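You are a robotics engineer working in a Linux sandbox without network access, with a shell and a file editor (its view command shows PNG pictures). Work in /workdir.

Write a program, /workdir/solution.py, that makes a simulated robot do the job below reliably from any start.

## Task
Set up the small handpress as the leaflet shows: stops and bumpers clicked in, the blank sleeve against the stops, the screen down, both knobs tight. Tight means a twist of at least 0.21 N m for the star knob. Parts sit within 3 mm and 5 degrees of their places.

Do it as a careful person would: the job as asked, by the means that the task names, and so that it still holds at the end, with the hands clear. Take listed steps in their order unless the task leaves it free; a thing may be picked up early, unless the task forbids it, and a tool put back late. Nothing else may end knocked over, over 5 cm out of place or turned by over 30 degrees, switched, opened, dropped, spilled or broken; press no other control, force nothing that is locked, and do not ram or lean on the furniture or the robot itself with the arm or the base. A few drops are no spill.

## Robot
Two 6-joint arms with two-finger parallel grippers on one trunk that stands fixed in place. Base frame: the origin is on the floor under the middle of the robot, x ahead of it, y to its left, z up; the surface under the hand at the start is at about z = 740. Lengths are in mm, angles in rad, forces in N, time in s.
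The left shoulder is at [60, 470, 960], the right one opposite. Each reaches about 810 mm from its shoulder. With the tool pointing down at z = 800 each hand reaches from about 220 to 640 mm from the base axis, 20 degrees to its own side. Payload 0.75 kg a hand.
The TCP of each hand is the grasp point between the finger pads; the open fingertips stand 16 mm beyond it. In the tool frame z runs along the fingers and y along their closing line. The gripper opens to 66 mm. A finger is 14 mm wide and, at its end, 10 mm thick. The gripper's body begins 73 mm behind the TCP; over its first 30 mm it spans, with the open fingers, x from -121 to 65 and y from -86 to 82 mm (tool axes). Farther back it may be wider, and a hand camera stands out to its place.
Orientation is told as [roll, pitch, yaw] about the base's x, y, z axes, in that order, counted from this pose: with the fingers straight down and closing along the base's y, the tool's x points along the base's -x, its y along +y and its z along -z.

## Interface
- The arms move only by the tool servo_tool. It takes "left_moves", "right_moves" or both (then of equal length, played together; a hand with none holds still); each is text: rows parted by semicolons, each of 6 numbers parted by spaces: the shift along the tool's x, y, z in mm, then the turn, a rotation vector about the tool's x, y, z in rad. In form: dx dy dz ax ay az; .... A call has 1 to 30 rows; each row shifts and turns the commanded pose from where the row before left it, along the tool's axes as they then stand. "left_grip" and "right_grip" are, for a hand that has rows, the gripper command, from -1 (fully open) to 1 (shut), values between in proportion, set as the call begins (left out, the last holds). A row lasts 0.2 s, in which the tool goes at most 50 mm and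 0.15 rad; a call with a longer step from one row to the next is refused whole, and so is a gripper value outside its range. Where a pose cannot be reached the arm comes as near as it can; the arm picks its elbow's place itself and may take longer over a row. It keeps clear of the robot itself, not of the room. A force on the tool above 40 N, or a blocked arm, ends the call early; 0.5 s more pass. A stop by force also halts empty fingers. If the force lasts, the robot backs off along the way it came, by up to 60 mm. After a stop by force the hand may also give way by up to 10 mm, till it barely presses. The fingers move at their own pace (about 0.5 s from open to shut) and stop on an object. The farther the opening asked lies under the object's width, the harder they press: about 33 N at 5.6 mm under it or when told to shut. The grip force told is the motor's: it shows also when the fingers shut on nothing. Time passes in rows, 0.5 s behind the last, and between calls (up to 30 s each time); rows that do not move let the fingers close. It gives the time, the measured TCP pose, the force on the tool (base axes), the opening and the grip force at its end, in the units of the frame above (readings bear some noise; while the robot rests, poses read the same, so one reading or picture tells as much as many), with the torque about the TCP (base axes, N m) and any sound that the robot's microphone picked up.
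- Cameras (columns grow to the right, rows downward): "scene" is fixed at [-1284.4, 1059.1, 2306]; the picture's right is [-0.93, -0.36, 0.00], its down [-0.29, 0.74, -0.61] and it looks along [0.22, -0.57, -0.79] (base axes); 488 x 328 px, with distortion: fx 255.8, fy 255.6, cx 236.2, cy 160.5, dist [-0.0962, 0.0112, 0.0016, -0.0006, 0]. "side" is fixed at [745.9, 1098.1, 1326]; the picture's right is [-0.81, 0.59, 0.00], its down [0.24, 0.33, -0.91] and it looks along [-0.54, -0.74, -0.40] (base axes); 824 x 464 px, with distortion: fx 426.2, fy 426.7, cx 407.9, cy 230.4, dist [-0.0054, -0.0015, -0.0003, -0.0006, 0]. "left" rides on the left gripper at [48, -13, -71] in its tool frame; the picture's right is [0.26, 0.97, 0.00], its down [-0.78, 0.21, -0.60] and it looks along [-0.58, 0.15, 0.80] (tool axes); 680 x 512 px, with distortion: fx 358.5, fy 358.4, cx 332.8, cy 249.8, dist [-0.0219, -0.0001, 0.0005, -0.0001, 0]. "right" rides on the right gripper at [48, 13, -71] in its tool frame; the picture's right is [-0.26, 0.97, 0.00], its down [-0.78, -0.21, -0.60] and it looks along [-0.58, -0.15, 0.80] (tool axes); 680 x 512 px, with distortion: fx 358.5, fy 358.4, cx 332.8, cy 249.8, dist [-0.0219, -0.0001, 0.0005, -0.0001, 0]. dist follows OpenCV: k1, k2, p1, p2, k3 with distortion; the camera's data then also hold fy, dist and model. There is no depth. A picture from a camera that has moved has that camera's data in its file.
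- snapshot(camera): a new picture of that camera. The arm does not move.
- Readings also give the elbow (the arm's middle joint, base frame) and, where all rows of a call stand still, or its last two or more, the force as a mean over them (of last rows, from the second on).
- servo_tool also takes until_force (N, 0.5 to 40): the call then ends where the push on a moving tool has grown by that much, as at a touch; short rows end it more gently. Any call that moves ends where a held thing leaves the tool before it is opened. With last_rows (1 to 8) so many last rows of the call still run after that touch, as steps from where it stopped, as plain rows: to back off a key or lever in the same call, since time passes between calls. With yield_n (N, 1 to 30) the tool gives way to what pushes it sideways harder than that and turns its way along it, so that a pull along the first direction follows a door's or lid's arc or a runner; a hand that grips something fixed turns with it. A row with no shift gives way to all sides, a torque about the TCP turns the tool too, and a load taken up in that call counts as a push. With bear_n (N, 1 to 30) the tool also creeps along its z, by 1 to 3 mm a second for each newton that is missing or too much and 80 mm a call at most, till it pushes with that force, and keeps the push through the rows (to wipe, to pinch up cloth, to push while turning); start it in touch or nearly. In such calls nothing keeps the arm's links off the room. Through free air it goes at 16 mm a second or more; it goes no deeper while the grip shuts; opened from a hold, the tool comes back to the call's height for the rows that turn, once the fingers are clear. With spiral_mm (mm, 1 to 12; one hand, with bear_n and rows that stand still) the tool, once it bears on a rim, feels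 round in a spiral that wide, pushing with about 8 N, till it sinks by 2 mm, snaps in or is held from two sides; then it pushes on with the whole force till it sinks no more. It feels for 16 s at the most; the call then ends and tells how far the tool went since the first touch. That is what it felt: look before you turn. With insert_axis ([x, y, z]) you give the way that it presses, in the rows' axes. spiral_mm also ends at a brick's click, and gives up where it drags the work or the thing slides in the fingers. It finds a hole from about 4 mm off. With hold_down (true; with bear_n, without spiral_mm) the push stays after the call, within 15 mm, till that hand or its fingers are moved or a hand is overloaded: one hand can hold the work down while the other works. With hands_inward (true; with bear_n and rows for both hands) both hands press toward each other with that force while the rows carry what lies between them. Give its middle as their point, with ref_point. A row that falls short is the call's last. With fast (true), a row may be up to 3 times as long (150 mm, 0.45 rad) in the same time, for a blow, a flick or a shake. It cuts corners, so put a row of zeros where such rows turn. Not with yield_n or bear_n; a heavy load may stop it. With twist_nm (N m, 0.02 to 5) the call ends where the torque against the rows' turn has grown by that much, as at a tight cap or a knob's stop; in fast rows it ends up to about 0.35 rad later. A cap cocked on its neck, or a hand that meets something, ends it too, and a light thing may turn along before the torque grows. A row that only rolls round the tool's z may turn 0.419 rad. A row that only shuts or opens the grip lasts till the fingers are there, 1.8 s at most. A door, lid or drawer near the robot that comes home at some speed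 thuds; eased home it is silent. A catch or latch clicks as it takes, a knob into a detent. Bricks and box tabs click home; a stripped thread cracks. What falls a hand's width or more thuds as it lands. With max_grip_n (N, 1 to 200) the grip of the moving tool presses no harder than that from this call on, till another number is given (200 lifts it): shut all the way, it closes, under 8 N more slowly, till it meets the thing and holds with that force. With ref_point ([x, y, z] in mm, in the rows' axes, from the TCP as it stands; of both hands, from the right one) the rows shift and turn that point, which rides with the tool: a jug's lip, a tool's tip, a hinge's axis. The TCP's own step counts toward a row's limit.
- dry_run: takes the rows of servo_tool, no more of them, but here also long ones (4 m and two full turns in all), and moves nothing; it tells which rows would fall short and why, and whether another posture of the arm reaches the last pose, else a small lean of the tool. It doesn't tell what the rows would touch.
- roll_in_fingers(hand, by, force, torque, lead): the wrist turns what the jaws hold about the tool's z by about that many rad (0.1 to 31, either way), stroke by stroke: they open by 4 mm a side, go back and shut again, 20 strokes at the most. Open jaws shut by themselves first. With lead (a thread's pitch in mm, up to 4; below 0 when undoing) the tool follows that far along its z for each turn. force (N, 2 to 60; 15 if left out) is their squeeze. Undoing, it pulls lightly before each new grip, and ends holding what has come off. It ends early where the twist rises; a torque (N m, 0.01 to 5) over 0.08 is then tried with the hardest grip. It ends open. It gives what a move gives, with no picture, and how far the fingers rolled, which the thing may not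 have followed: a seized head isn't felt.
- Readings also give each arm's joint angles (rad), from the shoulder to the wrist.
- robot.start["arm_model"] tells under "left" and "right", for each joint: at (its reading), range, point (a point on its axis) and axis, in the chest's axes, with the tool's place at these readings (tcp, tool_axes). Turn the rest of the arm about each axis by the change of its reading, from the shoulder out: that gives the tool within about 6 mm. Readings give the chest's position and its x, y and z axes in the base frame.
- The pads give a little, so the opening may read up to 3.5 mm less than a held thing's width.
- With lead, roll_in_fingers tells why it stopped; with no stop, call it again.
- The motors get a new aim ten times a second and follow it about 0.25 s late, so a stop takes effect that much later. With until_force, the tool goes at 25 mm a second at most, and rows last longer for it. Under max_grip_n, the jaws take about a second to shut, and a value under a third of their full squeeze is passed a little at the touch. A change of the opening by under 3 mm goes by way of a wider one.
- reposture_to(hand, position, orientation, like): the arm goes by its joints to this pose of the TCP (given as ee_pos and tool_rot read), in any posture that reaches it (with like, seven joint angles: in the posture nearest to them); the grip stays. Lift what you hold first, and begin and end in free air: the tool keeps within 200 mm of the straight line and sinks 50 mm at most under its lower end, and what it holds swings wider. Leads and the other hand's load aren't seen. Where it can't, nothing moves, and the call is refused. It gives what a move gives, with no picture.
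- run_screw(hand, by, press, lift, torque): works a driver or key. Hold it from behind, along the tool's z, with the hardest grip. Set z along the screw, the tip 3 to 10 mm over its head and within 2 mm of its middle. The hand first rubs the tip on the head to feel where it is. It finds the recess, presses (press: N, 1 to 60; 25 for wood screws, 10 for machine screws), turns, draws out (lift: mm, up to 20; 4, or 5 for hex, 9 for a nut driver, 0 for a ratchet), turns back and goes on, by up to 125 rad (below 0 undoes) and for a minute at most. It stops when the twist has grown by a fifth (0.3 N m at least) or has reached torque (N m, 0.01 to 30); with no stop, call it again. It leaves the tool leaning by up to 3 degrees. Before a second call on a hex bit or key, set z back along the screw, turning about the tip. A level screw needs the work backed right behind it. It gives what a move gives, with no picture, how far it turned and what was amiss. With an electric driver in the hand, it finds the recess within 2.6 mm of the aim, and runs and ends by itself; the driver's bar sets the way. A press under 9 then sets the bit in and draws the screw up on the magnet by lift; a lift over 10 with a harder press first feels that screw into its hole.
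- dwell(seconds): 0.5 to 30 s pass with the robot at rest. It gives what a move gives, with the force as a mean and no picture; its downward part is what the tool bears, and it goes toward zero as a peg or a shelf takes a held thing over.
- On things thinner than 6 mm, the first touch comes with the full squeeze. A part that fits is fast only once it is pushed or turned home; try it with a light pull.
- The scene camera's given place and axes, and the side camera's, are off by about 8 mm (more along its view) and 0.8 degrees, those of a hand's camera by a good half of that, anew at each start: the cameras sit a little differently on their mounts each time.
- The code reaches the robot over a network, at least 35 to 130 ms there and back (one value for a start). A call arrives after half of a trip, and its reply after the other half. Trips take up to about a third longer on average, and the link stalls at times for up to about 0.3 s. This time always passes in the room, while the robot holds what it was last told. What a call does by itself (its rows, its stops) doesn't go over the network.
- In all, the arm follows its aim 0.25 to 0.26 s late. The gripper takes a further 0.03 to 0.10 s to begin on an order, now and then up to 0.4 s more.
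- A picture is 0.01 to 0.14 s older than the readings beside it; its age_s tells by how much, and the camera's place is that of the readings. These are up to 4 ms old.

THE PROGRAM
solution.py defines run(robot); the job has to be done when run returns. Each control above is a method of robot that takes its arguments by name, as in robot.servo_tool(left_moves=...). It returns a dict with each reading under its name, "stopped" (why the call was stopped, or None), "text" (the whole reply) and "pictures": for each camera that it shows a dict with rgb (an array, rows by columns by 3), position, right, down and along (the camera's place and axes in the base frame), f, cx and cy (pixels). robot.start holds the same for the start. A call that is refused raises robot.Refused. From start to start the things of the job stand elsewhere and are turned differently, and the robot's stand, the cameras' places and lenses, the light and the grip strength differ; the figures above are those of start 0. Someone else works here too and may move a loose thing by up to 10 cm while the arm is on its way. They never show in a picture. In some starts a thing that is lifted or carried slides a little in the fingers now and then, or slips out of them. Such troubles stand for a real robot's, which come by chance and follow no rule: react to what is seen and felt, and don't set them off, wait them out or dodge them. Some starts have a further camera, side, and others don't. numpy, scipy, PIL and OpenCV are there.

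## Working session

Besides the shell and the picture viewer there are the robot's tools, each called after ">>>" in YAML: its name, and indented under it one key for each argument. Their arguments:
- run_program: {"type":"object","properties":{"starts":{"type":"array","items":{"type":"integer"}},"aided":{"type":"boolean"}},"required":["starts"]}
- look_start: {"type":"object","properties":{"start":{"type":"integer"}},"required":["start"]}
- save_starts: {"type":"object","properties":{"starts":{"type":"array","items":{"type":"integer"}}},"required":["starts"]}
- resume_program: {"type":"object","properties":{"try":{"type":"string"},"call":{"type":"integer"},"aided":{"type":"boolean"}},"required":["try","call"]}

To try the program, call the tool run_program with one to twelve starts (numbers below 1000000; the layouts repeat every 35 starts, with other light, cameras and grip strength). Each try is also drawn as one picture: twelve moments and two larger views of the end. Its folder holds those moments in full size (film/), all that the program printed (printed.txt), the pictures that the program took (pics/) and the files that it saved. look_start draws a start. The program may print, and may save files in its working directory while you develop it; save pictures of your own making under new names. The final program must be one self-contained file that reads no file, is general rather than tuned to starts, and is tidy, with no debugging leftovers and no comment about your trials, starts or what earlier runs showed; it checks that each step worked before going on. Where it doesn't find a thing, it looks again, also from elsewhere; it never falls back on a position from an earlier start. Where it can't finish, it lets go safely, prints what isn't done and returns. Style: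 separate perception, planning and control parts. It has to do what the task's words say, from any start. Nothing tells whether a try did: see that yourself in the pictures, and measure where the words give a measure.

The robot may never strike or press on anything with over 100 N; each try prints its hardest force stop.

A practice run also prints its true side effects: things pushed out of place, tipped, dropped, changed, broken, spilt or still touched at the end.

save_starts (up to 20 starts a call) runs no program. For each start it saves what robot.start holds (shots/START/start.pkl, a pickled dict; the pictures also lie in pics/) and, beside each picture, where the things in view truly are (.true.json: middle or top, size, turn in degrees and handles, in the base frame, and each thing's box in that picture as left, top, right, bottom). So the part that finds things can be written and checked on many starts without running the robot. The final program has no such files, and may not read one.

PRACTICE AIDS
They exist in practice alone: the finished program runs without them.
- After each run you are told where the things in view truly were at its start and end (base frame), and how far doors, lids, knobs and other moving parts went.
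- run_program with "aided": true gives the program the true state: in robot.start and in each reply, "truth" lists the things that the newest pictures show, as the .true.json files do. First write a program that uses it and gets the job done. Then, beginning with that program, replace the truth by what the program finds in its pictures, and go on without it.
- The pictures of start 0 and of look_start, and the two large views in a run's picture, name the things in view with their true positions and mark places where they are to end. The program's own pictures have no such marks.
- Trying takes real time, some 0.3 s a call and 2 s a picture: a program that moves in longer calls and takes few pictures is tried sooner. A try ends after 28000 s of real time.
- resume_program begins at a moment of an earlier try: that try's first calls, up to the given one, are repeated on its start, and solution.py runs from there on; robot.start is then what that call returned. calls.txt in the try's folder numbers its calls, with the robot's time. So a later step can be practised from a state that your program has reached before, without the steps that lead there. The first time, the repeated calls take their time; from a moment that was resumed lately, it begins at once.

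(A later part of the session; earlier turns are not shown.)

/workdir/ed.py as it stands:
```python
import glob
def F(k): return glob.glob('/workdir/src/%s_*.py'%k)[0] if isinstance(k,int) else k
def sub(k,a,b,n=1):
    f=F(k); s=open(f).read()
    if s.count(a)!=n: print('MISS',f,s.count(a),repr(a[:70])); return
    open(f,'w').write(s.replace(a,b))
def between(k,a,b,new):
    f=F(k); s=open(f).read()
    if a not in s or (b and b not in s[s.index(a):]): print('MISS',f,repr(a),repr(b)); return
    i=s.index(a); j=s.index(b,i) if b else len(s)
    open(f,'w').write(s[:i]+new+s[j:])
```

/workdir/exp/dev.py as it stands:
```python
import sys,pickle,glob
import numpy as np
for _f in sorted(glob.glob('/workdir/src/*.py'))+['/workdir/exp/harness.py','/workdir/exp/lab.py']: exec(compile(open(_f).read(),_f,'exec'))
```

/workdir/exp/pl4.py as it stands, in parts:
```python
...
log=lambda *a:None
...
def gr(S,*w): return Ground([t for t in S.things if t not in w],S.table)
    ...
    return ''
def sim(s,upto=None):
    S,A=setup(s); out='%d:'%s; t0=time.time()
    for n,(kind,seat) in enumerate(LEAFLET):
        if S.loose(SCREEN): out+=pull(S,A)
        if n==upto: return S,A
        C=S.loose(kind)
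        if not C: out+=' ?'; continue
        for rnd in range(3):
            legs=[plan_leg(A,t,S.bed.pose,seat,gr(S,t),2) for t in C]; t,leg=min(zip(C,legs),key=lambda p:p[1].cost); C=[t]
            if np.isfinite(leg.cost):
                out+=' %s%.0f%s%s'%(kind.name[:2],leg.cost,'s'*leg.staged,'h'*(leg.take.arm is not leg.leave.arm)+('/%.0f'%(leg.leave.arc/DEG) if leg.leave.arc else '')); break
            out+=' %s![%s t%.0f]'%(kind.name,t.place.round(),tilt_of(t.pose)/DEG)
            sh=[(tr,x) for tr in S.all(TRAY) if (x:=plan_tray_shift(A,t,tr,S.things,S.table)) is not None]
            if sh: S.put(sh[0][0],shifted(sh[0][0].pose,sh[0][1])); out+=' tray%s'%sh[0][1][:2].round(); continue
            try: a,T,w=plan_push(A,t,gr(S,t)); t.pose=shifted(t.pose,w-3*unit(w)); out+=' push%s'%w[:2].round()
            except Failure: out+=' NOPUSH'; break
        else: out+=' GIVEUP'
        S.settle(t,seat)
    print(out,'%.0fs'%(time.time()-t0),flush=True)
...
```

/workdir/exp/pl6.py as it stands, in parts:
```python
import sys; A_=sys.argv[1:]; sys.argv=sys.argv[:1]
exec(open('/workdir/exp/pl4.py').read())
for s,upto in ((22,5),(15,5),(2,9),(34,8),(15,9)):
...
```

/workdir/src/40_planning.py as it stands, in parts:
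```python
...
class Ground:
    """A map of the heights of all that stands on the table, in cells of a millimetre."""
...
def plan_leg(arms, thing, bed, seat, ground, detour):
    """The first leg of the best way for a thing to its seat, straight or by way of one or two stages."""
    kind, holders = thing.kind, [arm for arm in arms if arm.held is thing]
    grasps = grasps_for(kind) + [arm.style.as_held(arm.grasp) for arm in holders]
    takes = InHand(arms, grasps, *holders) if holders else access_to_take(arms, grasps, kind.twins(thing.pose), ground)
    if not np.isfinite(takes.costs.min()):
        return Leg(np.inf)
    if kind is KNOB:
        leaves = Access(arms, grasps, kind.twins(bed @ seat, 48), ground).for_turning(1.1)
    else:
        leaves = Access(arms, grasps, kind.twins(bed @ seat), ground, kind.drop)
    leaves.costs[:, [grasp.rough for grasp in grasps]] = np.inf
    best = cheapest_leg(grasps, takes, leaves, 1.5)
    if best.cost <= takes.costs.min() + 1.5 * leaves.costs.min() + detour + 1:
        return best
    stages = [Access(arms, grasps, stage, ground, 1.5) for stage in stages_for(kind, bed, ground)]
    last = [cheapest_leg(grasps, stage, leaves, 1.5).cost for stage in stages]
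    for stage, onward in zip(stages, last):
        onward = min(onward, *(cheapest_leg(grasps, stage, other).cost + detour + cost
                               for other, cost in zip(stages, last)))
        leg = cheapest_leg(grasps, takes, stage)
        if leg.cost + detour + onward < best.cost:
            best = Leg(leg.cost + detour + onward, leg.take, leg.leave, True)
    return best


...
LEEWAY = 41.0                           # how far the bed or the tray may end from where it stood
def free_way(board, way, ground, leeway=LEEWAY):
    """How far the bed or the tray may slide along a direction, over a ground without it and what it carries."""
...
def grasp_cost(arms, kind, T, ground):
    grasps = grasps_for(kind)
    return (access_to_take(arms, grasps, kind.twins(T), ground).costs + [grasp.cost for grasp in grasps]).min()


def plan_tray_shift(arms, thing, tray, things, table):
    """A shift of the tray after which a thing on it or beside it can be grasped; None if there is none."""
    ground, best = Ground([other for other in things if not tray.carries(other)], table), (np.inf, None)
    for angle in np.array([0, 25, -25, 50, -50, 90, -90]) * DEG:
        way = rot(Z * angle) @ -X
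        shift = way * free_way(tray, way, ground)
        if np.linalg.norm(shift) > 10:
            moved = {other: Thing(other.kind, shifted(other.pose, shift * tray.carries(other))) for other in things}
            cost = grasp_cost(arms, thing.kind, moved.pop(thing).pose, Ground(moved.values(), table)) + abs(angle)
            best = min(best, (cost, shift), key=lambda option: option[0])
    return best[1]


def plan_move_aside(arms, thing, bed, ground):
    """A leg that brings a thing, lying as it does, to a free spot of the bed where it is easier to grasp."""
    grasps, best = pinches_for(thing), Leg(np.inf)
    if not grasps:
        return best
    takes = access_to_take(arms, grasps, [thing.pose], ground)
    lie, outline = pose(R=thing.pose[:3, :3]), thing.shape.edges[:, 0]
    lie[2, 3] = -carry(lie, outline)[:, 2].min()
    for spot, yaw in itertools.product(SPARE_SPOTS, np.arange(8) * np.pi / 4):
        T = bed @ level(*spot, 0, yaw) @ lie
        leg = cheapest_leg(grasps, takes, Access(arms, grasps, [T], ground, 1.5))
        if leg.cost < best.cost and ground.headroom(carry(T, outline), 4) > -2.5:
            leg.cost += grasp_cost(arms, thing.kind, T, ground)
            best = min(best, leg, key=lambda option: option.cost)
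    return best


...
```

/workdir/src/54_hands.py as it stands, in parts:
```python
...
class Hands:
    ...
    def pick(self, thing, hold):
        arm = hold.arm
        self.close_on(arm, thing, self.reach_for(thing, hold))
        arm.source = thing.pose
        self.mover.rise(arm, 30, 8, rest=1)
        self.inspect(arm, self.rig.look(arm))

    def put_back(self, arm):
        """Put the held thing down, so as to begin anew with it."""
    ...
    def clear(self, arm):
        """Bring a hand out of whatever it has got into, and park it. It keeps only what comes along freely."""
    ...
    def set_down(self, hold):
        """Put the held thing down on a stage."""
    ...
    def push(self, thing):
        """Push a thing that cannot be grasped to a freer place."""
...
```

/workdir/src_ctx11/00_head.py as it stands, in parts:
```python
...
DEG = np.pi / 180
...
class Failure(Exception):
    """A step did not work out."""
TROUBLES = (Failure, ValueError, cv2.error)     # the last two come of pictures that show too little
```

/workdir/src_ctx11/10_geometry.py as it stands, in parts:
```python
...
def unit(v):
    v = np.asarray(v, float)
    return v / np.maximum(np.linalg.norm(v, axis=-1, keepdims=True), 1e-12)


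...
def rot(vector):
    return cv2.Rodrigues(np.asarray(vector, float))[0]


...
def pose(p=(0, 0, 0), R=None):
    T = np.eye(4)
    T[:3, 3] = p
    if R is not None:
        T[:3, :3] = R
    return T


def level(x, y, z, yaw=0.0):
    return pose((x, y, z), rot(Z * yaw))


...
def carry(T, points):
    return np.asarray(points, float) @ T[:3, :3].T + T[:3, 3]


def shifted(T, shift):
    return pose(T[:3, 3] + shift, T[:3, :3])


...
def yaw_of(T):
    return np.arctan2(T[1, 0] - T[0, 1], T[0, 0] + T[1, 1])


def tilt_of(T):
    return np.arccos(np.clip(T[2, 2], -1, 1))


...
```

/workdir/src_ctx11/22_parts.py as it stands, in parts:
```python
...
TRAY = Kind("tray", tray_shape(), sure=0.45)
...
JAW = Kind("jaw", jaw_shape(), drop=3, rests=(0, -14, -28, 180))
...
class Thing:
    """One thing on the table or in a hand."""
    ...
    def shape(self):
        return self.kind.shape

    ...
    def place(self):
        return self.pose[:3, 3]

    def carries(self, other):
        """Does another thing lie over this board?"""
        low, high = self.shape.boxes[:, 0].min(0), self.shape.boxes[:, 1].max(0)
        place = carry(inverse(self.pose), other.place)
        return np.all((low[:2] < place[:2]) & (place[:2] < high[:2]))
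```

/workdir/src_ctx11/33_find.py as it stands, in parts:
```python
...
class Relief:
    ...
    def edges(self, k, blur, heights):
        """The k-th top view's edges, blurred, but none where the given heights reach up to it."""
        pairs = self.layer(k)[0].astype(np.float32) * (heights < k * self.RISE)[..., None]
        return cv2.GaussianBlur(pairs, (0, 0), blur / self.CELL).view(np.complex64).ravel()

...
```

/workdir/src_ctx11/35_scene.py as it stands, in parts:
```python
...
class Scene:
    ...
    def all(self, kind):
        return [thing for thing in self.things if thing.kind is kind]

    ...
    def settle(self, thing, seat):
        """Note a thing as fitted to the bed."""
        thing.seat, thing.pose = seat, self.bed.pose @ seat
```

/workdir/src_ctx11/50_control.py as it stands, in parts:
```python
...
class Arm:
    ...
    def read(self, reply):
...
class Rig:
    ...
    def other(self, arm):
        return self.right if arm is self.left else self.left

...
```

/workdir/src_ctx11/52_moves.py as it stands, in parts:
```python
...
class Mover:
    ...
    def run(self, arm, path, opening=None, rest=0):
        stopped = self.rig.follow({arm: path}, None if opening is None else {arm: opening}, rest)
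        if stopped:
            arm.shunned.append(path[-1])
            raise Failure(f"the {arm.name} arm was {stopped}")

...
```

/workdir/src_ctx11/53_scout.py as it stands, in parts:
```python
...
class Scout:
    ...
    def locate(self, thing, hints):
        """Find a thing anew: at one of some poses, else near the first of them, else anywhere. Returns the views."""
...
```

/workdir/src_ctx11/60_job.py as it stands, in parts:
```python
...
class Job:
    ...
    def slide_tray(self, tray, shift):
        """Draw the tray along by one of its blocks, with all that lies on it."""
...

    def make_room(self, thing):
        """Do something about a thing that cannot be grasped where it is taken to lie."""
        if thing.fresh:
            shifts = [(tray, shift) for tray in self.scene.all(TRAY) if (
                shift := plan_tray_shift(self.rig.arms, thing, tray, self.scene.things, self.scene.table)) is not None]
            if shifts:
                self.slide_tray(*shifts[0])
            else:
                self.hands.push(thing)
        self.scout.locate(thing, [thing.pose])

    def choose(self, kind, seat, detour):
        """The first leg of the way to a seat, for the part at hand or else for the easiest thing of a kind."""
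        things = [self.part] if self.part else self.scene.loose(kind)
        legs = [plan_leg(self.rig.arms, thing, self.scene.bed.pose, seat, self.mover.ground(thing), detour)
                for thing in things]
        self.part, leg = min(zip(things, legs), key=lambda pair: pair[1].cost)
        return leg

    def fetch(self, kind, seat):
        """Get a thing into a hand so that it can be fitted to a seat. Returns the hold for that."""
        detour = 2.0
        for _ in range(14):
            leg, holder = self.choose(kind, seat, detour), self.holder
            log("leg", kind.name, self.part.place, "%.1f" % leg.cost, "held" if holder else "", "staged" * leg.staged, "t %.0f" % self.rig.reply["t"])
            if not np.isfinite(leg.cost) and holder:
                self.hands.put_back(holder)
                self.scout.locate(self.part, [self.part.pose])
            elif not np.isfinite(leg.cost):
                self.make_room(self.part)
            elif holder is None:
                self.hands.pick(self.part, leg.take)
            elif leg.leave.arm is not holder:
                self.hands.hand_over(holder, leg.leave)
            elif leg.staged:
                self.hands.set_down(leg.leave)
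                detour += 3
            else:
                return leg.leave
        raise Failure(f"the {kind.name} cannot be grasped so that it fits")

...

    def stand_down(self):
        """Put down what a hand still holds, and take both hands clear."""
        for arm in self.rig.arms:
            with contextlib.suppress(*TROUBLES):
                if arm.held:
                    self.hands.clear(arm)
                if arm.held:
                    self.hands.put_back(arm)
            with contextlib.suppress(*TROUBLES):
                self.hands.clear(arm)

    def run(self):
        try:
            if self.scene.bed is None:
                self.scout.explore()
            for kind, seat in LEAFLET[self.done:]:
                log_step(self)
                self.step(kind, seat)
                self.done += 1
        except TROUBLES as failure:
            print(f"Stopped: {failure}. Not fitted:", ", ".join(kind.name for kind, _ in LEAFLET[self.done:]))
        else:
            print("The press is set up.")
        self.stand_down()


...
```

```bash
cd /workdir; cat src/56_fitting.py src/53_scout.py
```

```text
# ----------------------------------------------------------------------------
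# Control: fitting each part to the press
# ----------------------------------------------------------------------------

class Turner:
    """Turns a knob on its stud in strokes: grip, turn, let go, and back. Angles count clockwise."""

    LIGHT_GRIP, CLEAR = 28.0, 44.0      # openings

    def __init__(self, hands, knob, seat):
        """Bring a hand's open fingers round the knob."""
        self.rig, self.mover, self.knob = hands.rig, hands.mover, knob
        self.lowest = (hands.scene.bed.pose @ seat)[2, 3]
        knob.pose = level(*knob.place, yaw_of(knob.pose))
        seats = KNOB.twins(level(*knob.place[:2], self.lowest), 72)
        hold = Access(self.rig.arms, grasps_for(KNOB), seats, self.mover.ground(knob)).for_turning(2.4).cheapest()
        if hold is None:
            raise Failure("no hand can turn the knob")
        self.arm, self.grasp, self.arc, self.first = hold.arm, hold.grasp.tool, hold.arc, yaw_of(hold.pose)
        hold.pose = level(*knob.place, self.first)
        hands.reach_for(knob, hold)
        self.seen, self.centre = knob.place.copy(), knob.place.copy()
        self.firm_arc = np.clip(self.arc / 2 + np.array([-0.5, 0.5]), 0, self.arc)
        log("   strokes", hold.grasp.tilt / DEG, hold.arc / DEG)

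    @property
    def angle(self):
        return wrap(self.first - yaw_of(self.arm.tool @ inverse(self.grasp)) - 1.0) + 1.0

    def path(self, end, step):
        angles = np.linspace(self.angle, end, int(abs(end - self.angle) / step) + 2)[1:]
        return [self.mover.joints(self.arm, level(*self.centre, self.first - angle) @ self.grasp) for angle in angles]

    def follow_pads(self):
        """The fingers feel where the knob is; but stay near where it was seen, so as not to walk the bed away."""
        across, felt = unit(self.arm.tool[:3, 1] * [1, 1, 0]), (self.arm.tool @ inverse(self.grasp))[:3, 3]
        self.centre += 0.5 * across * ((felt - self.centre) @ across)
        self.centre[:2] += 0.12 * (self.seen - self.centre)[:2]

    def stroke(self, begin, end, opening, step, twist):
        """Returns whether the knob has stopped the turn with that much of a twist."""
        arm, mover = self.arm, self.mover
        mover.run(arm, self.path(begin, 0.135), rest=1)
        mover.grip(arm, opening)
        if abs(arm.opening - 30.5) > 3:
            mover.grip(arm, self.CLEAR)
            raise Failure("the knob is not on its stud")
        self.follow_pads()
        stopped = self.rig.send({arm: arm.aims(self.path(end, step))}, twist_nm=twist)
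        self.follow_pads()
        turn = self.angle - begin
        mover.grip(arm, self.CLEAR)
        self.centre[2] = max(self.centre[2] - THREAD_PITCH * turn / (2 * np.pi), self.lowest)
        self.knob.pose = level(*self.centre)
        log("   stroke %.0f" % (turn / DEG), self.centre, stopped or "")
        return "torque" in (stopped or "")

    def tighten(self):
        """Turn lightly till the knob resists, and then till the full grip meets a firm stop twice."""
        for _ in range(int(9 * 2 * np.pi / self.arc)):
            if (self.stroke(0.0, self.arc, self.LIGHT_GRIP, 0.135, 0.12)
                    and all(self.stroke(*self.firm_arc, 0, 0.02, 0.4) for _ in range(2))):
                return self.mover.rise(self.arm, 35)
        raise Failure("the knob does not get tight")

    def loosen(self):
        for step in (0.025, 0.07):
            self.stroke(*self.firm_arc[::-1], 0, step, 1.2)
        self.mover.rise(self.arm, 35)


class Fitter:
    """Fits each part to its seat: places it there from the hand, and then brings it all the way home."""

    # How far a part may be from its seat without being taken up again: sideways, in height, tilt and turn (degrees).
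    LIMITS = {PLATEN: (2.2, 6, 3, 2), STOP: (2.5, 7, 15, 1), BUMPER: (2.5, 7, 15, 1), SLEEVE: (14, 2.5, 2, 6),
              SCREEN: (2.6, 13, 5, 2), JAW: (2.2, 2.5, 4.5, 7), KNOB: (3.5, 10, 12, 1), SQUEEGEE: (2.8, 2.8, 4.8, 4.8)}
    PRESS_SPOTS = {PLATEN: np.array([[-95, 0, 9], [95, 0, 9]]), SCREEN: np.array([[138, 0, 20], [-149, 0, 20]])}
    JAW_TURN = level(0, 0, 0, -1.2 * DEG)   # a jaw tends to creep the other way while its knob is run down

    def __init__(self, rig, mover, scene, scout, hands):
        self.rig, self.mover, self.scene, self.scout, self.hands = rig, mover, scene, scout, hands
        self.undoings = 0   # of tight knobs

    def place(self, hold):
        ways = {PLATEN: self.platen, STOP: self.peg, BUMPER: self.peg, SLEEVE: self.sleeve, SCREEN: self.screen,
                JAW: self.jaw, KNOB: self.knob, SQUEEGEE: self.squeegee}
        thing, local = hold.arm.held, inverse(self.scene.bed.pose) @ hold.pose
        ways[thing.kind](hold.arm, hold, local)
        self.scout.locate(thing, [thing.pose, self.scene.bed.pose @ local])

    def is_in(self, thing, seat):
        miss = self.scene.miss(thing, seat)
        log("  miss", thing.kind.name, miss * [1, 1, 1, 57, 57, 57])
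        sizes = np.linalg.norm(miss[:2]), abs(miss[2]), np.linalg.norm(miss[3:5]) / DEG, abs(miss[5]) / DEG
        return np.all(np.less(sizes, self.LIMITS[thing.kind]))

    def finish(self, thing, seat):
        """Returns False if the part has to be taken up again."""
        ways = {PLATEN: self.press_home, STOP: self.click, BUMPER: self.click, SLEEVE: self.slide,
                SCREEN: self.press_home, JAW: self.straighten, KNOB: self.run_down}
        return self.is_in(thing, seat) and (thing.kind not in ways or ways[thing.kind](thing, seat))

    def tool_for(self, arm, local, height=0.0):
        """The tool's pose that brings the held thing a height over a pose in the bed's frame."""
        return self.scene.bed.pose @ shifted(local, height * Z) @ inverse(arm.grasp)

    def approach(self, arm, local, height, wary=True):
        self.mover.park(self.rig.other(arm))
        self.mover.travel(arm, arm.eye.tool(self.mover.above(arm, self.tool_for(arm, local), height)), rest=1)
        view = self.hands.aim(arm, wary)
        if arm.style.has_slid(arm.grasp):
            raise Failure(f"the {arm.held.kind.name} has slid in the fingers")
        return view

    def watch(self, arm, spot):
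        """Let the other hand's camera find the held thing and the bed, where the thing blocks its own hand's view."""
        scene, thing, other = self.scene, arm.held, self.rig.other(arm)
        views = [view for swing, elevation in ((20, 50), (-20, 33))
                 if (view := self.scout.observe(other, carry(scene.bed.pose, spot), 230, elevation, swing))]
        if not views:
            return
        if not (scene.refit_bed(views) or scene.bed.fresh):
            raise Failure("the bed is not where it was")
        for view in views:
            scene.anchor(view)
        score = scene.refit(thing, views, (2, 2, 2, 0.03, 0.03, 0.02), (8, 6, 4, 2, 2))
        log("   watched", len(views), twist_between(arm.tool @ arm.grasp, thing.pose) * [1, 1, 1, 57, 57, 57], "%.2f" % score)
        if score > 0.35:
            arm.grasp = inverse(arm.tool) @ thing.pose
        thing.pose = arm.tool @ arm.grasp

    def insert(self, arm, local, height, tip, depth, force, capture, test=None):
        """Feel for the way in with a point of the held thing, which first touches a height over its seat."""
        T, point = self.tool_for(arm, local, height), carry(arm.grasp, tip)
        sight = unit(carry(T, point) - (arm.tool @ arm.eye.mount)[:3, 3])
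        self.mover.line(arm, self.mover.swung(arm, T, point, 6))
        if not self.mover.seek(arm, T, point, sight, depth, force, capture, 7, test):
            raise Failure(f"the {arm.held.kind.name} does not go in")

    def sink(self, arm, local, height, force):
        """Lower the held thing straight to a height over its seat. Returns how high over the seat it stays."""
        point, goal = arm.grasp[:3, 3], (self.scene.bed.pose @ local)[2, 3]
        start, way = arm.tool, max(arm.held.place[2] - goal - height, 0.0)
        poses = [shifted(start, -drop * Z) for drop in np.linspace(0, way, int(way / 4) + 2)[1:]]
        self.mover.bear(arm, poses, -0.3 * force * Z, point)
        for _ in range(3):
            left = arm.held.place[2] - goal - height
            if left < 0.7 or self.mover.lower(arm, point, min(left, 3.0), force) < 0.3:
                break
        return arm.held.place[2] - goal

    def platen(self, arm, hold, local):
        """Dip one corner into the recess, lead it into the recess's corner, and lay the platen down from there."""
        mover, thing = self.mover, arm.held
        self.approach(arm, local, 32)
        bed = self.scene.bed.pose
        end = -np.sign(bed[0, 0])
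        side = np.sign((arm.chain.shoulder - thing.place) @ bed[:3, 1])
        corner = local[:3, 3] + (126 * end, 25 * side, 0)

        def lying(pitch, roll, off_end, off_side, height):
            T = turned(local, (-side * roll * DEG, end * pitch * DEG, 0), corner)
            return self.tool_for(arm, shifted(T, (-end * off_end, -side * off_side, 0)), height)

        def lead(a, b, count, force):
            """Returns how far the platen then is from its seat, toward the end wall."""
            poses = [lying(*values) for values in np.linspace(a, b, count + 1)[1:]]
            mover.bear(arm, poses, bed[:3, :3] @ (np.array(force) * (end, side, -1)), FINGERTIP)
            log("   lead", b, twist_between(bed @ local, thing.pose) * [1, 1, 1, 57, 57, 57], arm.force)
            return (carry(inverse(bed), thing.place) - local[:3, 3])[0] * end

        mover.line(arm, lying(2.5, 8, 12, 6, 15), 8)
        self.rig.settle(arm, lying(2.5, 8, 12, 6, 13), tolerance=1.2, lever=120, tries=3)
        lead((2.5, 8, 12, 6, 13), (2.5, 8, 12, 6, 2), 4, (0, 0, 1))
        past = max(lead((2.5, 8, 12, 6, 2), (2, 8, -4, 5, 3), 5, (3, 0, 1.5)), 0.0)
        if past > 6.5:
            raise Failure("the platen misses the end of the recess")
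        lead((2, 8, -2 - past, 5, 3), (0, 8, -1 - past, 4, 4), 3, (2.5, 0, 2.5))
        lead((0, 8, -1 - past, 4, 4), (0, 8, -1 - past, -2, 4), 3, (1.5, 3, 2.5))
        lead((0, 8, -1 - past, -2, 4), (0, 0, -1 - past, -1, 2), 5, (1, 2, 2))
        lead((0, 0, -1 - past, -1, 2), (0, 0, -past, 0, 0), 2, (0, 0, 5))
        mover.lower(arm, FINGERTIP, 0, 7)
        left = thing.place[2] - (bed @ local)[2, 3]
        log("   platen left", left, twist_between(bed @ local, thing.pose) * [1, 1, 1, 57, 57, 57])
        if left > 5.5:
            raise Failure("the platen does not go into the recess")
        self.hands.release(arm, hold.opening)

    def press_home(self, thing, seat):
        """Press a part down with the fingertips where it stands proud."""
        spots = self.PRESS_SPOTS[thing.kind]
        for force in (8, 14, 0):
            proud = carry(thing.pose, spots)[:, 2] - carry(self.scene.bed.pose @ seat, spots)[:, 2]
            log("   proud", proud)
            if proud.max() < 1.5 or not force:
                return proud.max() < 2.5
            arm, _ = self.hands.touch(thing, carry(thing.pose, spots[proud.argmax()]), force)
            self.mover.rise(arm, 25)
            self.scout.locate(thing, [thing.pose, shifted(thing.pose, -proud.mean() * Z)])

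    def peg(self, arm, hold, local):
        self.approach(arm, local, 30)
        self.rig.sounds.clear()
        self.insert(arm, local, STEM, -STEM * Z, 3.0, 2.5, 1.2)
        self.sink(arm, local, 1.0, 2.0)
        self.hands.release(arm, hold.opening, 25)

    def click(self, thing, seat):
        """Press a peg's head till it clicks, or till it is felt to be down."""
        top = carry(self.scene.bed.pose @ seat, thing.shape.corners()[:, 2].max() * Z)
        for force in (12, 18):
            if not self.rig.heard("snap"):
                arm, left = self.hands.touch(thing, top, force)
                log("   press", force, left, self.rig.sounds)
                self.mover.rise(arm, 25)
        if self.rig.heard("snap"):
            return True
        self.scout.locate(thing, [thing.pose])
        return self.is_in(thing, seat) and left < 0

    def sleeve(self, arm, hold, local):
        """Lay the sleeve down just short of the stops."""
        mover, local = self.mover, shifted(local, (4.0, -3.0, 0))
        self.approach(arm, local, 30)
        T = self.tool_for(arm, local)
        T = shifted(T, -mover.ground(arm.held).headroom(carry(T, finger_points(arm.opening))) * Z)
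        mover.line(arm, mover.swung(arm, T, FINGERTIP, 8))
        self.rig.settle(arm, mover.swung(arm, T, FINGERTIP, 6), tolerance=1.2, lever=120, tries=3)
        mover.lower(arm, FINGERTIP, arm.tool[2, 3] - T[2, 3], 0.5, wiggle=0)
        self.hands.release(arm, hold.opening)

    def slide(self, thing, seat):
        """Slide the sleeve against the stops under the fingertips."""
        for attempt in range(5):
            miss, bed = self.scene.miss(thing, seat), self.scene.bed.pose
            if np.abs(miss[:2]).max() + 60 * abs(miss[5]) < 1.2 + 0.15 * attempt:
                return True
            arm, _ = self.hands.touch(thing, thing.place + 3 * Z, 3)
            start, way = arm.tool, bed[:3, :3] @ np.r_[(-2.5, 2.5) - miss[:2], 0]
            self.mover.bear(arm, [shifted(start, share * way) for share in (0.3, 0.6, 1, 1)], 2.5 * unit(way) - 3 * Z,
                            FINGERTIP)
            log("   slid", (arm.tool[:3, 3] - start[:3, 3]) @ bed[:3, :3])
            self.mover.rise(arm, 25)
            self.scout.locate(thing, [thing.pose, shifted(thing.pose, -bed[:3, :3] @ miss[:3])])
            if not self.is_in(thing, seat):
                break
        return False

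    def screen(self, arm, hold, local):
        """Thread the screen's two holes on the studs, circling while it comes down, and lay it on the bumpers."""
        mover, thing, height, holes = self.mover, arm.held, STUD_TOP - local[2, 3], np.array([144.0, 0, 0])
        self.approach(arm, local, height + 19, wary=False)
        mover.line(arm, self.tool_for(arm, local, height + 10), rest=1)
        self.watch(arm, (130, 25, 40))
        for attempt in range(4):
            T, point = self.tool_for(arm, local, height), carry(arm.grasp, holes)
            mover.line(arm, mover.swung(arm, T, point, 6))
            self.rig.settle(arm, mover.swung(arm, T, point, 4), point, tolerance=0.7, height=0.5)
            mover.lower(arm, point, carry(arm.tool, point)[2] - carry(T, point)[2] + 2, 0.0, wiggle=0)
            log("   screen at", carry(arm.tool, point) - carry(T, point))
            turns = np.arange(1, 29) / 28
            spiral = np.c_[(1 + 2 * turns[:, None]) * circle(1, count=8)[np.arange(28) % 8], -2 - 6 * turns]
            mover.bear(arm, [shifted(T, shift) for shift in (*spiral, -8 * Z)], 0 * Z, point)
            log("   screen at", carry(arm.tool, point) - carry(T, point))
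            self.hands.inspect(arm, self.rig.look(arm))
            self.watch(arm, (130, 25, 40))
            off = carry(inverse(self.scene.bed.pose) @ thing.pose, holes) - carry(local, holes)
            log("   holes", off)
            if off[2] < height - 4 and np.linalg.norm(off[:2]) < 2.5:
                break
            mover.rise(arm, 14, 5)
        else:
            raise Failure("the screen does not go on the studs")
        self.sink(arm, local, 3.0, 1.5)
        self.rig.settle(arm, self.tool_for(arm, local, 3.0), tolerance=1.2, tries=2)
        left = self.sink(arm, local, 0.0, 2.0)
        log("   screen left", left, twist_between(self.scene.bed.pose @ local, thing.pose) * [1, 1, 1, 57, 57, 57])
        if left > 10:
            raise Failure("the screen sticks on the studs")
        self.hands.release(arm, hold.opening)

    def jaw(self, arm, hold, local):
        height, local = STUD_TOP - local[2, 3], local @ self.JAW_TURN
        self.approach(arm, local, height + 17)
        self.insert(arm, local, height, 0 * Z, 4.0, 4.0, 1.0)
        left = self.sink(arm, local, 0.5, 2.0)
        log("   jaw left", left, twist_between(self.scene.bed.pose @ local, arm.held.pose) * [1, 1, 1, 57, 57, 57])
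        if left > 4:
            raise Failure("the jaw does not come down on the screen")
        self.hands.release(arm, hold.opening)

    def square(self, jaw, seat):
        """Turn a jaw straight on its stud, by shutting the fingers on its sides."""
        straight = level(*jaw.place, yaw_of(self.scene.bed.pose @ seat @ self.JAW_TURN))
        grasps = [grasp for grasp in grasps_for(JAW) if not (grasp.rough or grasp.below)]
        hold = Access(self.rig.arms, grasps, [straight], self.mover.ground(jaw)).cheapest()
        if hold is None:
            raise Failure("no hand can turn the jaw straight")
        self.hands.reach_for(jaw, hold)
        self.mover.grip(hold.arm, 0)
        log("   squared", hold.arm.opening, twist_between(hold.tool, hold.arm.tool) * [1, 1, 1, 57, 57, 57])
        self.hands.release(hold.arm, hold.opening)
        jaw.pose = straight

    def straighten(self, thing, seat):
        if abs(self.scene.miss(thing, seat @ self.JAW_TURN)[5]) > 2.3 * DEG:
            self.square(thing, seat)
            self.scout.locate(thing, [thing.pose])
        return self.is_in(thing, seat)

    def squeegee(self, arm, hold, local):
        self.approach(arm, local, 37, wary=False)
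        self.mover.line(arm, self.tool_for(arm, local, 28), rest=1)
        self.watch(arm, (*SLOT, 25))
        self.insert(arm, local, 18, 0 * Z, 6.0, 1.5, 1.0)
        left = self.sink(arm, local, 0.0, 2.0)
        log("   squeegee left", left)
        if left > 8:
            raise Failure("the squeegee does not go down the slot")
        self.hands.release(arm, hold.opening)

    def knob(self, arm, hold, local):
        """Set the knob on its stud and turn it till the thread holds it."""
        height, point = STUD_TOP + 1 - local[2, 3], arm.grasp[:3, 3]
        stud, score = self.scene.find_stud(hold.pose, [self.approach(arm, local, height + 12, wary=False)])
        if score < 0.3 and not self.scene.bed.fresh:
            raise Failure("the stud is not where it was")
        local = pose(carry(inverse(self.scene.bed.pose), stud), local[:3, :3])

        def turn(angle, force):
            start = arm.tool
            self.mover.bear(arm, [turned(start, -part * Z, carry(start, point))
                                  for part in np.linspace(0, angle, int(angle / 0.09) + 2)[1:]], -force * Z, point)

        def catches():
            start = arm.tool
            turn(0.5, 2.5)
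            if self.mover.is_tied(arm, point):
                return True
            self.mover.line(arm, shifted(start, 6 * Z))
            return False

        self.insert(arm, local, height, 0 * Z, 3.0, 2.5, 1.2, catches)
        turn(hold.arc - 0.5, 0.5)
        self.hands.release(arm, hold.opening)

    def run_down(self, thing, seat):
        """Turn a knob down till it is tight. Where the jaw under it has crept askew, undo it and set that right."""
        scene = self.scene
        jaw = min(scene.all(JAW), key=lambda other: gap(other.pose, thing.pose))
        while True:
            Turner(self.hands, thing, seat).tighten()
            views = self.scout.locate(thing, [thing.pose, scene.bed.pose @ seat])
            if not self.is_in(thing, seat) or scene.miss(thing, seat)[2] > 2.5:
                raise Failure("the knob has stopped short of its jaw")
            skew = scene.skew(jaw, views)
            if abs(skew) < 3.7 * DEG or self.undoings == 3:
                return True
            self.undoings += 1
            Turner(self.hands, thing, seat).loosen()
            jaw.pose = scene.bed.pose @ jaw.seat @ level(0, 0, 0, skew)
            self.square(jaw, jaw.seat)
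            self.scout.locate(thing, [thing.pose])


# ----------------------------------------------------------------------------
# Control: looking for things
# ----------------------------------------------------------------------------

class Scout:
    """Takes the hands' cameras where they show what is wanted."""

    # Joint angles of either arm from which, taken together, the whole table shows several times.
    SURVEY = np.array([(0.68, 0.3, 1.39, 0.41, 1.45, 0.61), (0.68, 0.35, 1.57, 0.39, 0.89, 1.43),
                       (-0.05, 0.51, 1.22, 0.62, 1.43, 1.24), (-0.33, 0.66, 0.98, 0.58, 1.94, 0.81),
                       (0.14, 0.52, 1.08, 0.33, 1.93, 0.36), (-0.38, 0.34, 1.42, 0.09, 1.87, -0.72),
                       (0.22, 0.11, 1.76, -0.51, 1.48, -1.45), (0.8, 0.25, 1.65, -0.63, 0.85, -1.57),
                       (0.68, 0.6, 0.99, -0.58, 1.71, -0.51), (0.35, -0.1, 1.95, -0.3, 1.35, 0.2)])

    def __init__(self, rig, mover, scene):
        self.rig, self.mover, self.scene = rig, mover, scene
        self.surveys = 0

    def survey(self):
        """Pictures of the whole table, each time from somewhat other places."""
        rig, views = self.rig, []
        arms = [arm for arm in rig.arms if not arm.held]
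        change = np.array([-0.1, 0, 0, 0, 0, 0.5]) * (0, 1, 0.5, 1.5)[self.surveys % 4]
        self.surveys += 1
        for q in self.SURVEY + change:
            rig.follow({arm: rig.sweep(arm, q) for arm in arms}, dict.fromkeys(arms, FULL_OPENING), rest=2)
            views += [rig.look(arm) for arm in arms]
        return views

    def calibrate(self, views):
        """Find the arms' true poses and the bed together."""
        for arm in self.rig.arms:
            arm.eye.reset()
            arm.eye.seat([view for view in views if view.eye is arm.eye])
        bundle = Bundle(views, TABLE + 15)
        bundle.adjust([20, 12, 8, 5, 3, 2, 1, 0.7, 0.5])
        if not bundle.error < 0.6:
            raise Failure("the pictures do not agree on the arms' true poses")
        self.scene.set_bed(bundle.adjust([1.5, 1, 0.7, 0.5, 0.5], BED.shape, self.scene.find_bed(Relief(views, *WORKSPACE))))
        log("cal", len(bundle.spots), "%.2f" % bundle.error, self.scene.bed.place, yaw_of(self.scene.bed.pose) / DEG)

    def explore(self):
        """Get to know the arms and all that lies on the table."""
        views = []
        while self.scene.bed is None:
            views += self.survey()
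            try:
                self.calibrate(views)
            except Failure:
                if self.surveys > 2:
                    raise
        missing = self.scene.take_stock(Relief(views, *WORKSPACE))
        for look_again in (self.peer, self.tour, self.tour):
            if set(missing) - {TRAY, BOARD} and (views := look_again()):
                missing = self.scene.take_stock(Relief(views, *WORKSPACE, self.scene.all(SQUEEGEE)), anywhere=True)
        missing = [kind.name for kind in missing if kind not in (TRAY, BOARD)]
        if missing:
            raise Failure("not found: " + ", ".join(missing))

    def observe(self, arm, spot, distance=240, elevation=55, swing=0):
        """Take a picture of a spot; None if the camera cannot get there. Angles are in degrees."""
        T = plan_view(arm, spot, distance, elevation * DEG, swing * DEG, self.mover.ground(), self.rig.other(arm).tool)
        if T is None:
            return None
        self.mover.travel(arm, T, FULL_OPENING, rest=1)
        return self.rig.look(arm)

    def look_round(self, spot, distance, angles):
        """Pictures of a spot from some elevations and swings, by the nearest free hand."""
        free = sorted((arm for arm in self.rig.arms if not arm.held),
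                      key=lambda arm: np.linalg.norm(arm.chain.shoulder - spot) + 0.3 * np.linalg.norm(arm.tool[:3, 3] - spot))
        views = []
        for arm in free:
            if len(views) < 2:
                self.mover.park(self.rig.other(arm))
                views += filter(None, (self.observe(arm, spot, distance, *pair) for pair in angles))
        if not views:
            raise Failure("no camera can get a view")
        return views

    def locate(self, thing, hints):
        """Find a thing anew: at one of some poses, else near the first of them, else anywhere. Returns the views."""
        scene, bed = self.scene, self.scene.bed
        radius = np.linalg.norm(thing.shape.corners(), axis=1).max()
        spot = np.r_[hints[0][:2, 3], min(hints[0][2, 3], scene.table + 70)]
        views = self.look_round(spot, 190 + 0.7 * min(radius, 160), ((58, -28), (58, 28)))
        if thing is not bed and bed.carries(thing) and not (scene.refit_bed(views) or bed.fresh):
            self.locate(bed, [bed.pose])
        if not scene.recognise(thing, views, hints):
            views += self.look_round(spot, 300, ((50, 55), (78, 0), (50, -55)))
            if not (scene.seek(thing, views, spot[:2] - radius - 135, spot[:2] + radius + 135, hints)
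                    or scene.seek(thing, self.tour(), *WORKSPACE, hints)):
                raise Failure(f"the {thing.kind.name} is not to be found")
        if thing is bed:
            scene.refit_bed(views)
        thing.fresh = True
        return views

    def peer(self):
        """Pictures of the tray's surroundings from above and from the sides, where the small parts may be hidden."""
        return [view for tray in self.scene.all(TRAY) for spot in carry(tray.pose, raised(rectangle(-150, 170, -80, 80), 0))
                for view in self.look_round(spot, 250, ((72, 0), (55, 45), (55, -45)))]

    def tour(self):
        for arm in self.rig.arms:
            self.mover.park(arm)
        return self.survey()
```

```bash
cd /workdir; cat > /tmp/e2.py <<'EOF'
from ed import *
between(40,'def plan_tray_shift(','def plan_move_aside(','''def plan_tray_shift(arms, thing, tray, things, table):
    """A shift of the tray after which a thing on it or beside it can be grasped; None if the tray has no way to go.

    Where no shift promises that, it is the longest one toward the robot, which lets down what leans on the tray.
    """
    ground, best = Ground([other for other in things if not tray.carries(other)], table), (np.inf, None)
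    for angle, share in ((0, 1), (25, 1), (-25, 1), (50, 1), (-50, 1), (90, 1), (-90, 1), (0, 1.55)):
        way = rot(Z * angle * DEG) @ -X
        shift = way * free_way(tray, way, ground, share * LEEWAY)
        if np.linalg.norm(shift) > 10:
            moved = {other: Thing(other.kind, shifted(other.pose, shift * tray.carries(other))) for other in things}
            cost = grasp_cost(arms, thing.kind, moved.pop(thing).pose, Ground(moved.values(), table))
            cost = cost + abs(angle) * DEG if share == 1 else min(cost + 8, 50)
            best = min(best, (cost, shift), key=lambda option: option[0])
    return best[1]


''')
sub(40,'''    leaves.costs[:, [grasp.rough for grasp in grasps]] = np.inf
''','''    leaves.costs[:, [grasp.rough for grasp in grasps]] = np.inf
    if not np.isfinite(leaves.costs.min()):
        raise Failure(f"no hand can get at the seat of the {kind.name}")
''')
between(60,'    def make_room(self, thing):','    def choose(','''    def return_tray(self, tray):
        """Slide the tray back, where it had to be drawn far from its place."""
        for _ in range(3):
            back = (tray.home - tray.place) * [1, 1, 0]
            if np.linalg.norm(back) > LEEWAY + 3:
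                way = free_way(tray, unit(back), self.mover.ground(tray))
                self.slide_tray(tray, unit(back) * min(way, np.linalg.norm(back) - 20))

    def make_room(self, thing):
        """Move a thing that cannot be grasped as it lies, or the tray: by the surest means that there is."""
        arms, scene = self.rig.arms, self.scene
        aside = plan_move_aside(arms, thing, scene.bed.pose, self.mover.ground(thing))
        log("  aside", aside.cost)
        if aside.take:
            self.hands.pick(thing, aside.take)
            return self.hands.set_down(aside.leave)
        for tray in scene.all(TRAY):
            shift = plan_tray_shift(arms, thing, tray, scene.things, scene.table)
            if shift is not None:
                return self.slide_tray(tray, shift)
        self.hands.push(thing)

''')
sub(60,'''                self.make_room(self.part)
''','''                if self.part.fresh:
                    self.make_room(self.part)
                self.scout.locate(self.part, [self.part.pose])
''')
sub(60,'''        for arm in self.rig.arms:
            with contextlib.suppress(*TROUBLES):
                if arm.held:
                    self.hands.clear(arm)
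''','''        for arm in self.rig.arms:
            with contextlib.suppress(*TROUBLES):
                if arm.held:
                    self.hands.clear(arm)
''')
EOF
python3 /tmp/e2.py; python3 - <<'EOF'
from ed import *
between(60,'    def stand_down(self):','    def run(self):','''    def clear_hands(self):
        """Put down what a hand still holds, and take both hands clear."""
        for arm in self.rig.arms:
            with contextlib.suppress(*TROUBLES):
                if arm.held:
                    self.hands.clear(arm)
                if arm.held:
                    self.hands.put_back(arm)
            with contextlib.suppress(*TROUBLES):
                self.hands.clear(arm)

    def stand_down(self):
        self.clear_hands()
        try:
            for tray in self.scene.all(TRAY):
                self.return_tray(tray)
        except TROUBLES as failure:
            print(f"The tray is not back in its place: {failure}.")
        self.clear_hands()

''')
EOF
cat > /tmp/p.py <<'EOF'
s=open('/workdir/exp/pl4.py').read()
s=s.replace('''            sh=[(tr,x)''','''            L=plan_move_aside(A,t,S.bed.pose,gr(S,t))
            if L.take: t.pose=L.leave.pose; out+=' aside%.0f'%L.cost; continue
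            sh=[(tr,x)''')
s=s.replace('''out+=' tray%s'%sh[0][1][:2].round(); continue''','''out+=' tray%s'%sh[0][1][:2].round(); settle(S,t,sh[0][0]); continue''')
s=s.replace('def sim(','''def settle(S,t,tray):
    if t.kind is JAW and not tray.carries(t) and 0.3<tilt_of(t.pose)<1:
        T=level(*t.place[:2],0,yaw_of(t.pose))@pose(R=rot(Y*-14*DEG)); T[2,3]+=S.table-carry(T,t.shape.edges[:,0])[:,2].min(); t.pose=T
def sim(''')
open('/workdir/exp/pl4.py','w').write(s)
EOF
python3 /tmp/p.py; export OMP_NUM_THREADS=1 OPENBLAS_NUM_THREADS=1; ls scenes; (python3 exp/pl4.py $(seq 0 2 34) > /tmp/a.txt 2>&1 &  python3 exp/pl4.py $(seq 1 2 33) > /tmp/b.txt 2>&1; wait); sort -n /tmp/a.txt /tmp/b.txt
```

```text
0.pkl
1.pkl
10.pkl
11.pkl
12.pkl
13.pkl
14.pkl
15.pkl
16.pkl
17.pkl
18.pkl
19.pkl
2.pkl
20.pkl
21.pkl
22.pkl
23.pkl
24.pkl
25.pkl
26.pkl
27.pkl
28.pkl
29.pkl
3.pkl
30.pkl
31.pkl
32.pkl
33.pkl
34.pkl
4.pkl
5.pkl
6.pkl
7.pkl
8.pkl
9.pkl
cal_051_start11.pkl
cal_051_start18.pkl
cal_051_start2.pkl
cal_052_start22.pkl
cal_052_start25.pkl
cal_052_start27.pkl
cal_052_start30.pkl
cal_052_start33.pkl
cal_052_start34.pkl
0: pull27 pl1 st2 st1 st2 bu1 bu1 sl2 sc0 ja3s ja6s kn3s kn2/60 sq1 7s
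1: pull41 pl2 st1 st4h st4h bu1 bu1 sl1 sc1 ja4s ja7 kn3/60 kn2/60 sq1 9s
2: pull41 pl1 st1 st1 st4 bu2 bu3 sl4s sc0 ja5s jaw![[ 693. -190.  745.] t25] tray[-63.   0.] ja11s kn2/60 kn2/60 sq1 9s
3: pull41 pl2 st1 st1 st4h bu1 bu1 sl1 sc1 ja6s ja13s kn3/60 kn1/60 sq1 8s
4: pull41 pl4 st1 st1 st1 bu1 bu2 sl1 sc1 ja3 ja7s kn2/60 kn1/60 sq0 7s
5: pull41 pl2 st2 st1 st1 bu1 bu1 sl2 sc0 ja3s ja5s kn4s kn2/60 sq1 8s
6: pull41 pl2 st2 st1 st3 bu1 bu1 sl2 sc0 ja4s ja5s kn4s kn2/60 sq1 7s
7: pull41 pl2 st2 st1 st7 bu1 bu1 sl1 sc1 ja5s jaw![[ 673. -339.  746.] t12] tray[-41.   0.] ja5s kn3/60 kn2/60 sq0 8s
8: pull41 pl3 st2 st1 st4 bu1 bu4 sl1 sc1 ja6s ja4s kn5/37 kn2/60 sq1 6s
9: pull41 pl2 st3 st1 st1 bu1 bu1 sl2 sc1 ja4s ja16s kn4s kn3/60 sq1 6s
10: pull41 pl1 st2 st2 st4h bu1 bu1 sl4s sc1 ja3s ja5s kn3s kn3/60 sq1 8s
11: pull41 pl2 st2 st1 st1 bu1 bu1 sl2 sc0 ja9s ? kn4s kn2/60 sq1 6s
12: pull41 pl9s st1 st1 st3 bu2 bu6s sl1 sc3 ja3 ja6 kn1/60 kn1/60 sq4 7s
13: pull41 pl2 st2 st1 st4h bu1 bu1 sl2 sc0 ja4s ja9s kn4s kn2/60 sq1 8s
14: pull41 pl2 st2 st1 st1 bu1 bu1 sl2 sc0 ja4s ja4s kn4s kn2/60 sq1 7s
15: pull41 pl2 st2 st1 st1 bu2 bumper![[ 568. -271.  756.] t57] aside2 bu1 sl1 sc1 ja13s jaw![[ 702. -385.  747.] t0] tray[-41.   0.] ja5s kn5s kn2/60 sq1 11s
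16: pull41 pl2 st2 st1 st2 bu1 bu1 sl2 sc1 ja4s jaw![[ 679. -311.  744.] t14] tray[-41.   0.] ja5s kn4s kn2/60 sq1 10s
17: pull41 pl4 st1 st1 st1 bu1 bu1 sl1 sc1 ja3 ja4s kn2/60 kn1/60 sq0 8s
18: pull47 pl3 st1 st2 st9sh bu2 bu7s sl2 sc3 ja1 ja1 kn1/60 kn1/60 squeegee![[ 684. -293.  752.] t3] tray[-41.   0.] sq14h 9s
19: pull41 pl1 st1 st1 st1 bu1 bu1 sl4s sc0 ja4s ja8s kn3s kn3/60 sq1 9s
20: pull41 pl2 st2 st1 st1 bu1 bu2 sl2 sc1 ja4s ja13s kn4s kn2/60 sq1 8s
21: pull17 pl2 st2 pull24 st1 st4h bu1 bu1 sl3 sc1 ja5s ja7s kn4s kn3/60 sq1 10s
22: pull41 pl2 st1 st1 st1 bu1 bumper![[ 569. -286.  759.] t90] aside3 bu3 sl1 sc1 ja4s ja12s kn3/60 kn2/60 sq1 9s
23: pl1 st1 st2 st2 bu2 bu1 sl4s sc0 ja3s jaw![[ 679. -200.  744.] t14] tray[-41.   0.] ja6s kn2/60 kn4s sq1 10s
24: pull41 pl3 st2 st1 st2 bu1 bu2 sl1 sc1 ja7s ja3 kn5s kn2/60 sq1 7s
25: pull41 pl2 st2 st1 st1 bu1 bu5h sl2 sc0 ja4s jaw![[ 667. -301.  743.] t14] tray[-41.   0.] ja4s kn4s kn2/60 sq0 10s
26: pull41 pl2 st2 st1 st1 bu1 bu5 sl2 sc0 ja4s ja7s kn4s kn2/60 sq0 8s
27: pull41 pl2 st2 st4h st6s bu1 bu1 sl2 sc0 ja4s ja15s kn4s kn2/60 sq1 11s
28: pull41 pl2 st2 st1 st1 bu2 bu4h sl2 sc0 ja4s ja3 kn4s kn2/60 sq1 9s
29: pull41 pl1 st1 st1 st1 bu1 bu1 sl4s sc0 ja4s ja6s kn3s kn3/60 sq1 9s
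30: pull41 pl1 st3 st2 st4h bu1 bu1 sl4s sc0 ja3s ja5s kn3s kn3/60 sq1 10s
31: pull41 pl1 st2 st1 st4h bu2 bu2 sl4s sc0 ja4s jaw![[ 651. -264.  747.] t0] tray[-41.   0.] ja9s kn3s kn3/60 sq1 11s
32: pull41 pl4 st1 st2 st3 bu1 bu1 sl1 sc1 ja4s ja5 kn2/60 kn1/60 sq1 7s
33: pull41 pl2 st1 st1 st1 bu2 bu5 sl1 sc1 ja5s ja6s kn3/60 kn2/60 sq1 7s
34: pull41 pl2 st2 st1 st1 bu1 bu1 sl2 sc0 ja12s jaw![[ 659. -347.  742.] t14] tray[-41.   0.] ja4s kn4s kn2/60 sq0 9s
```

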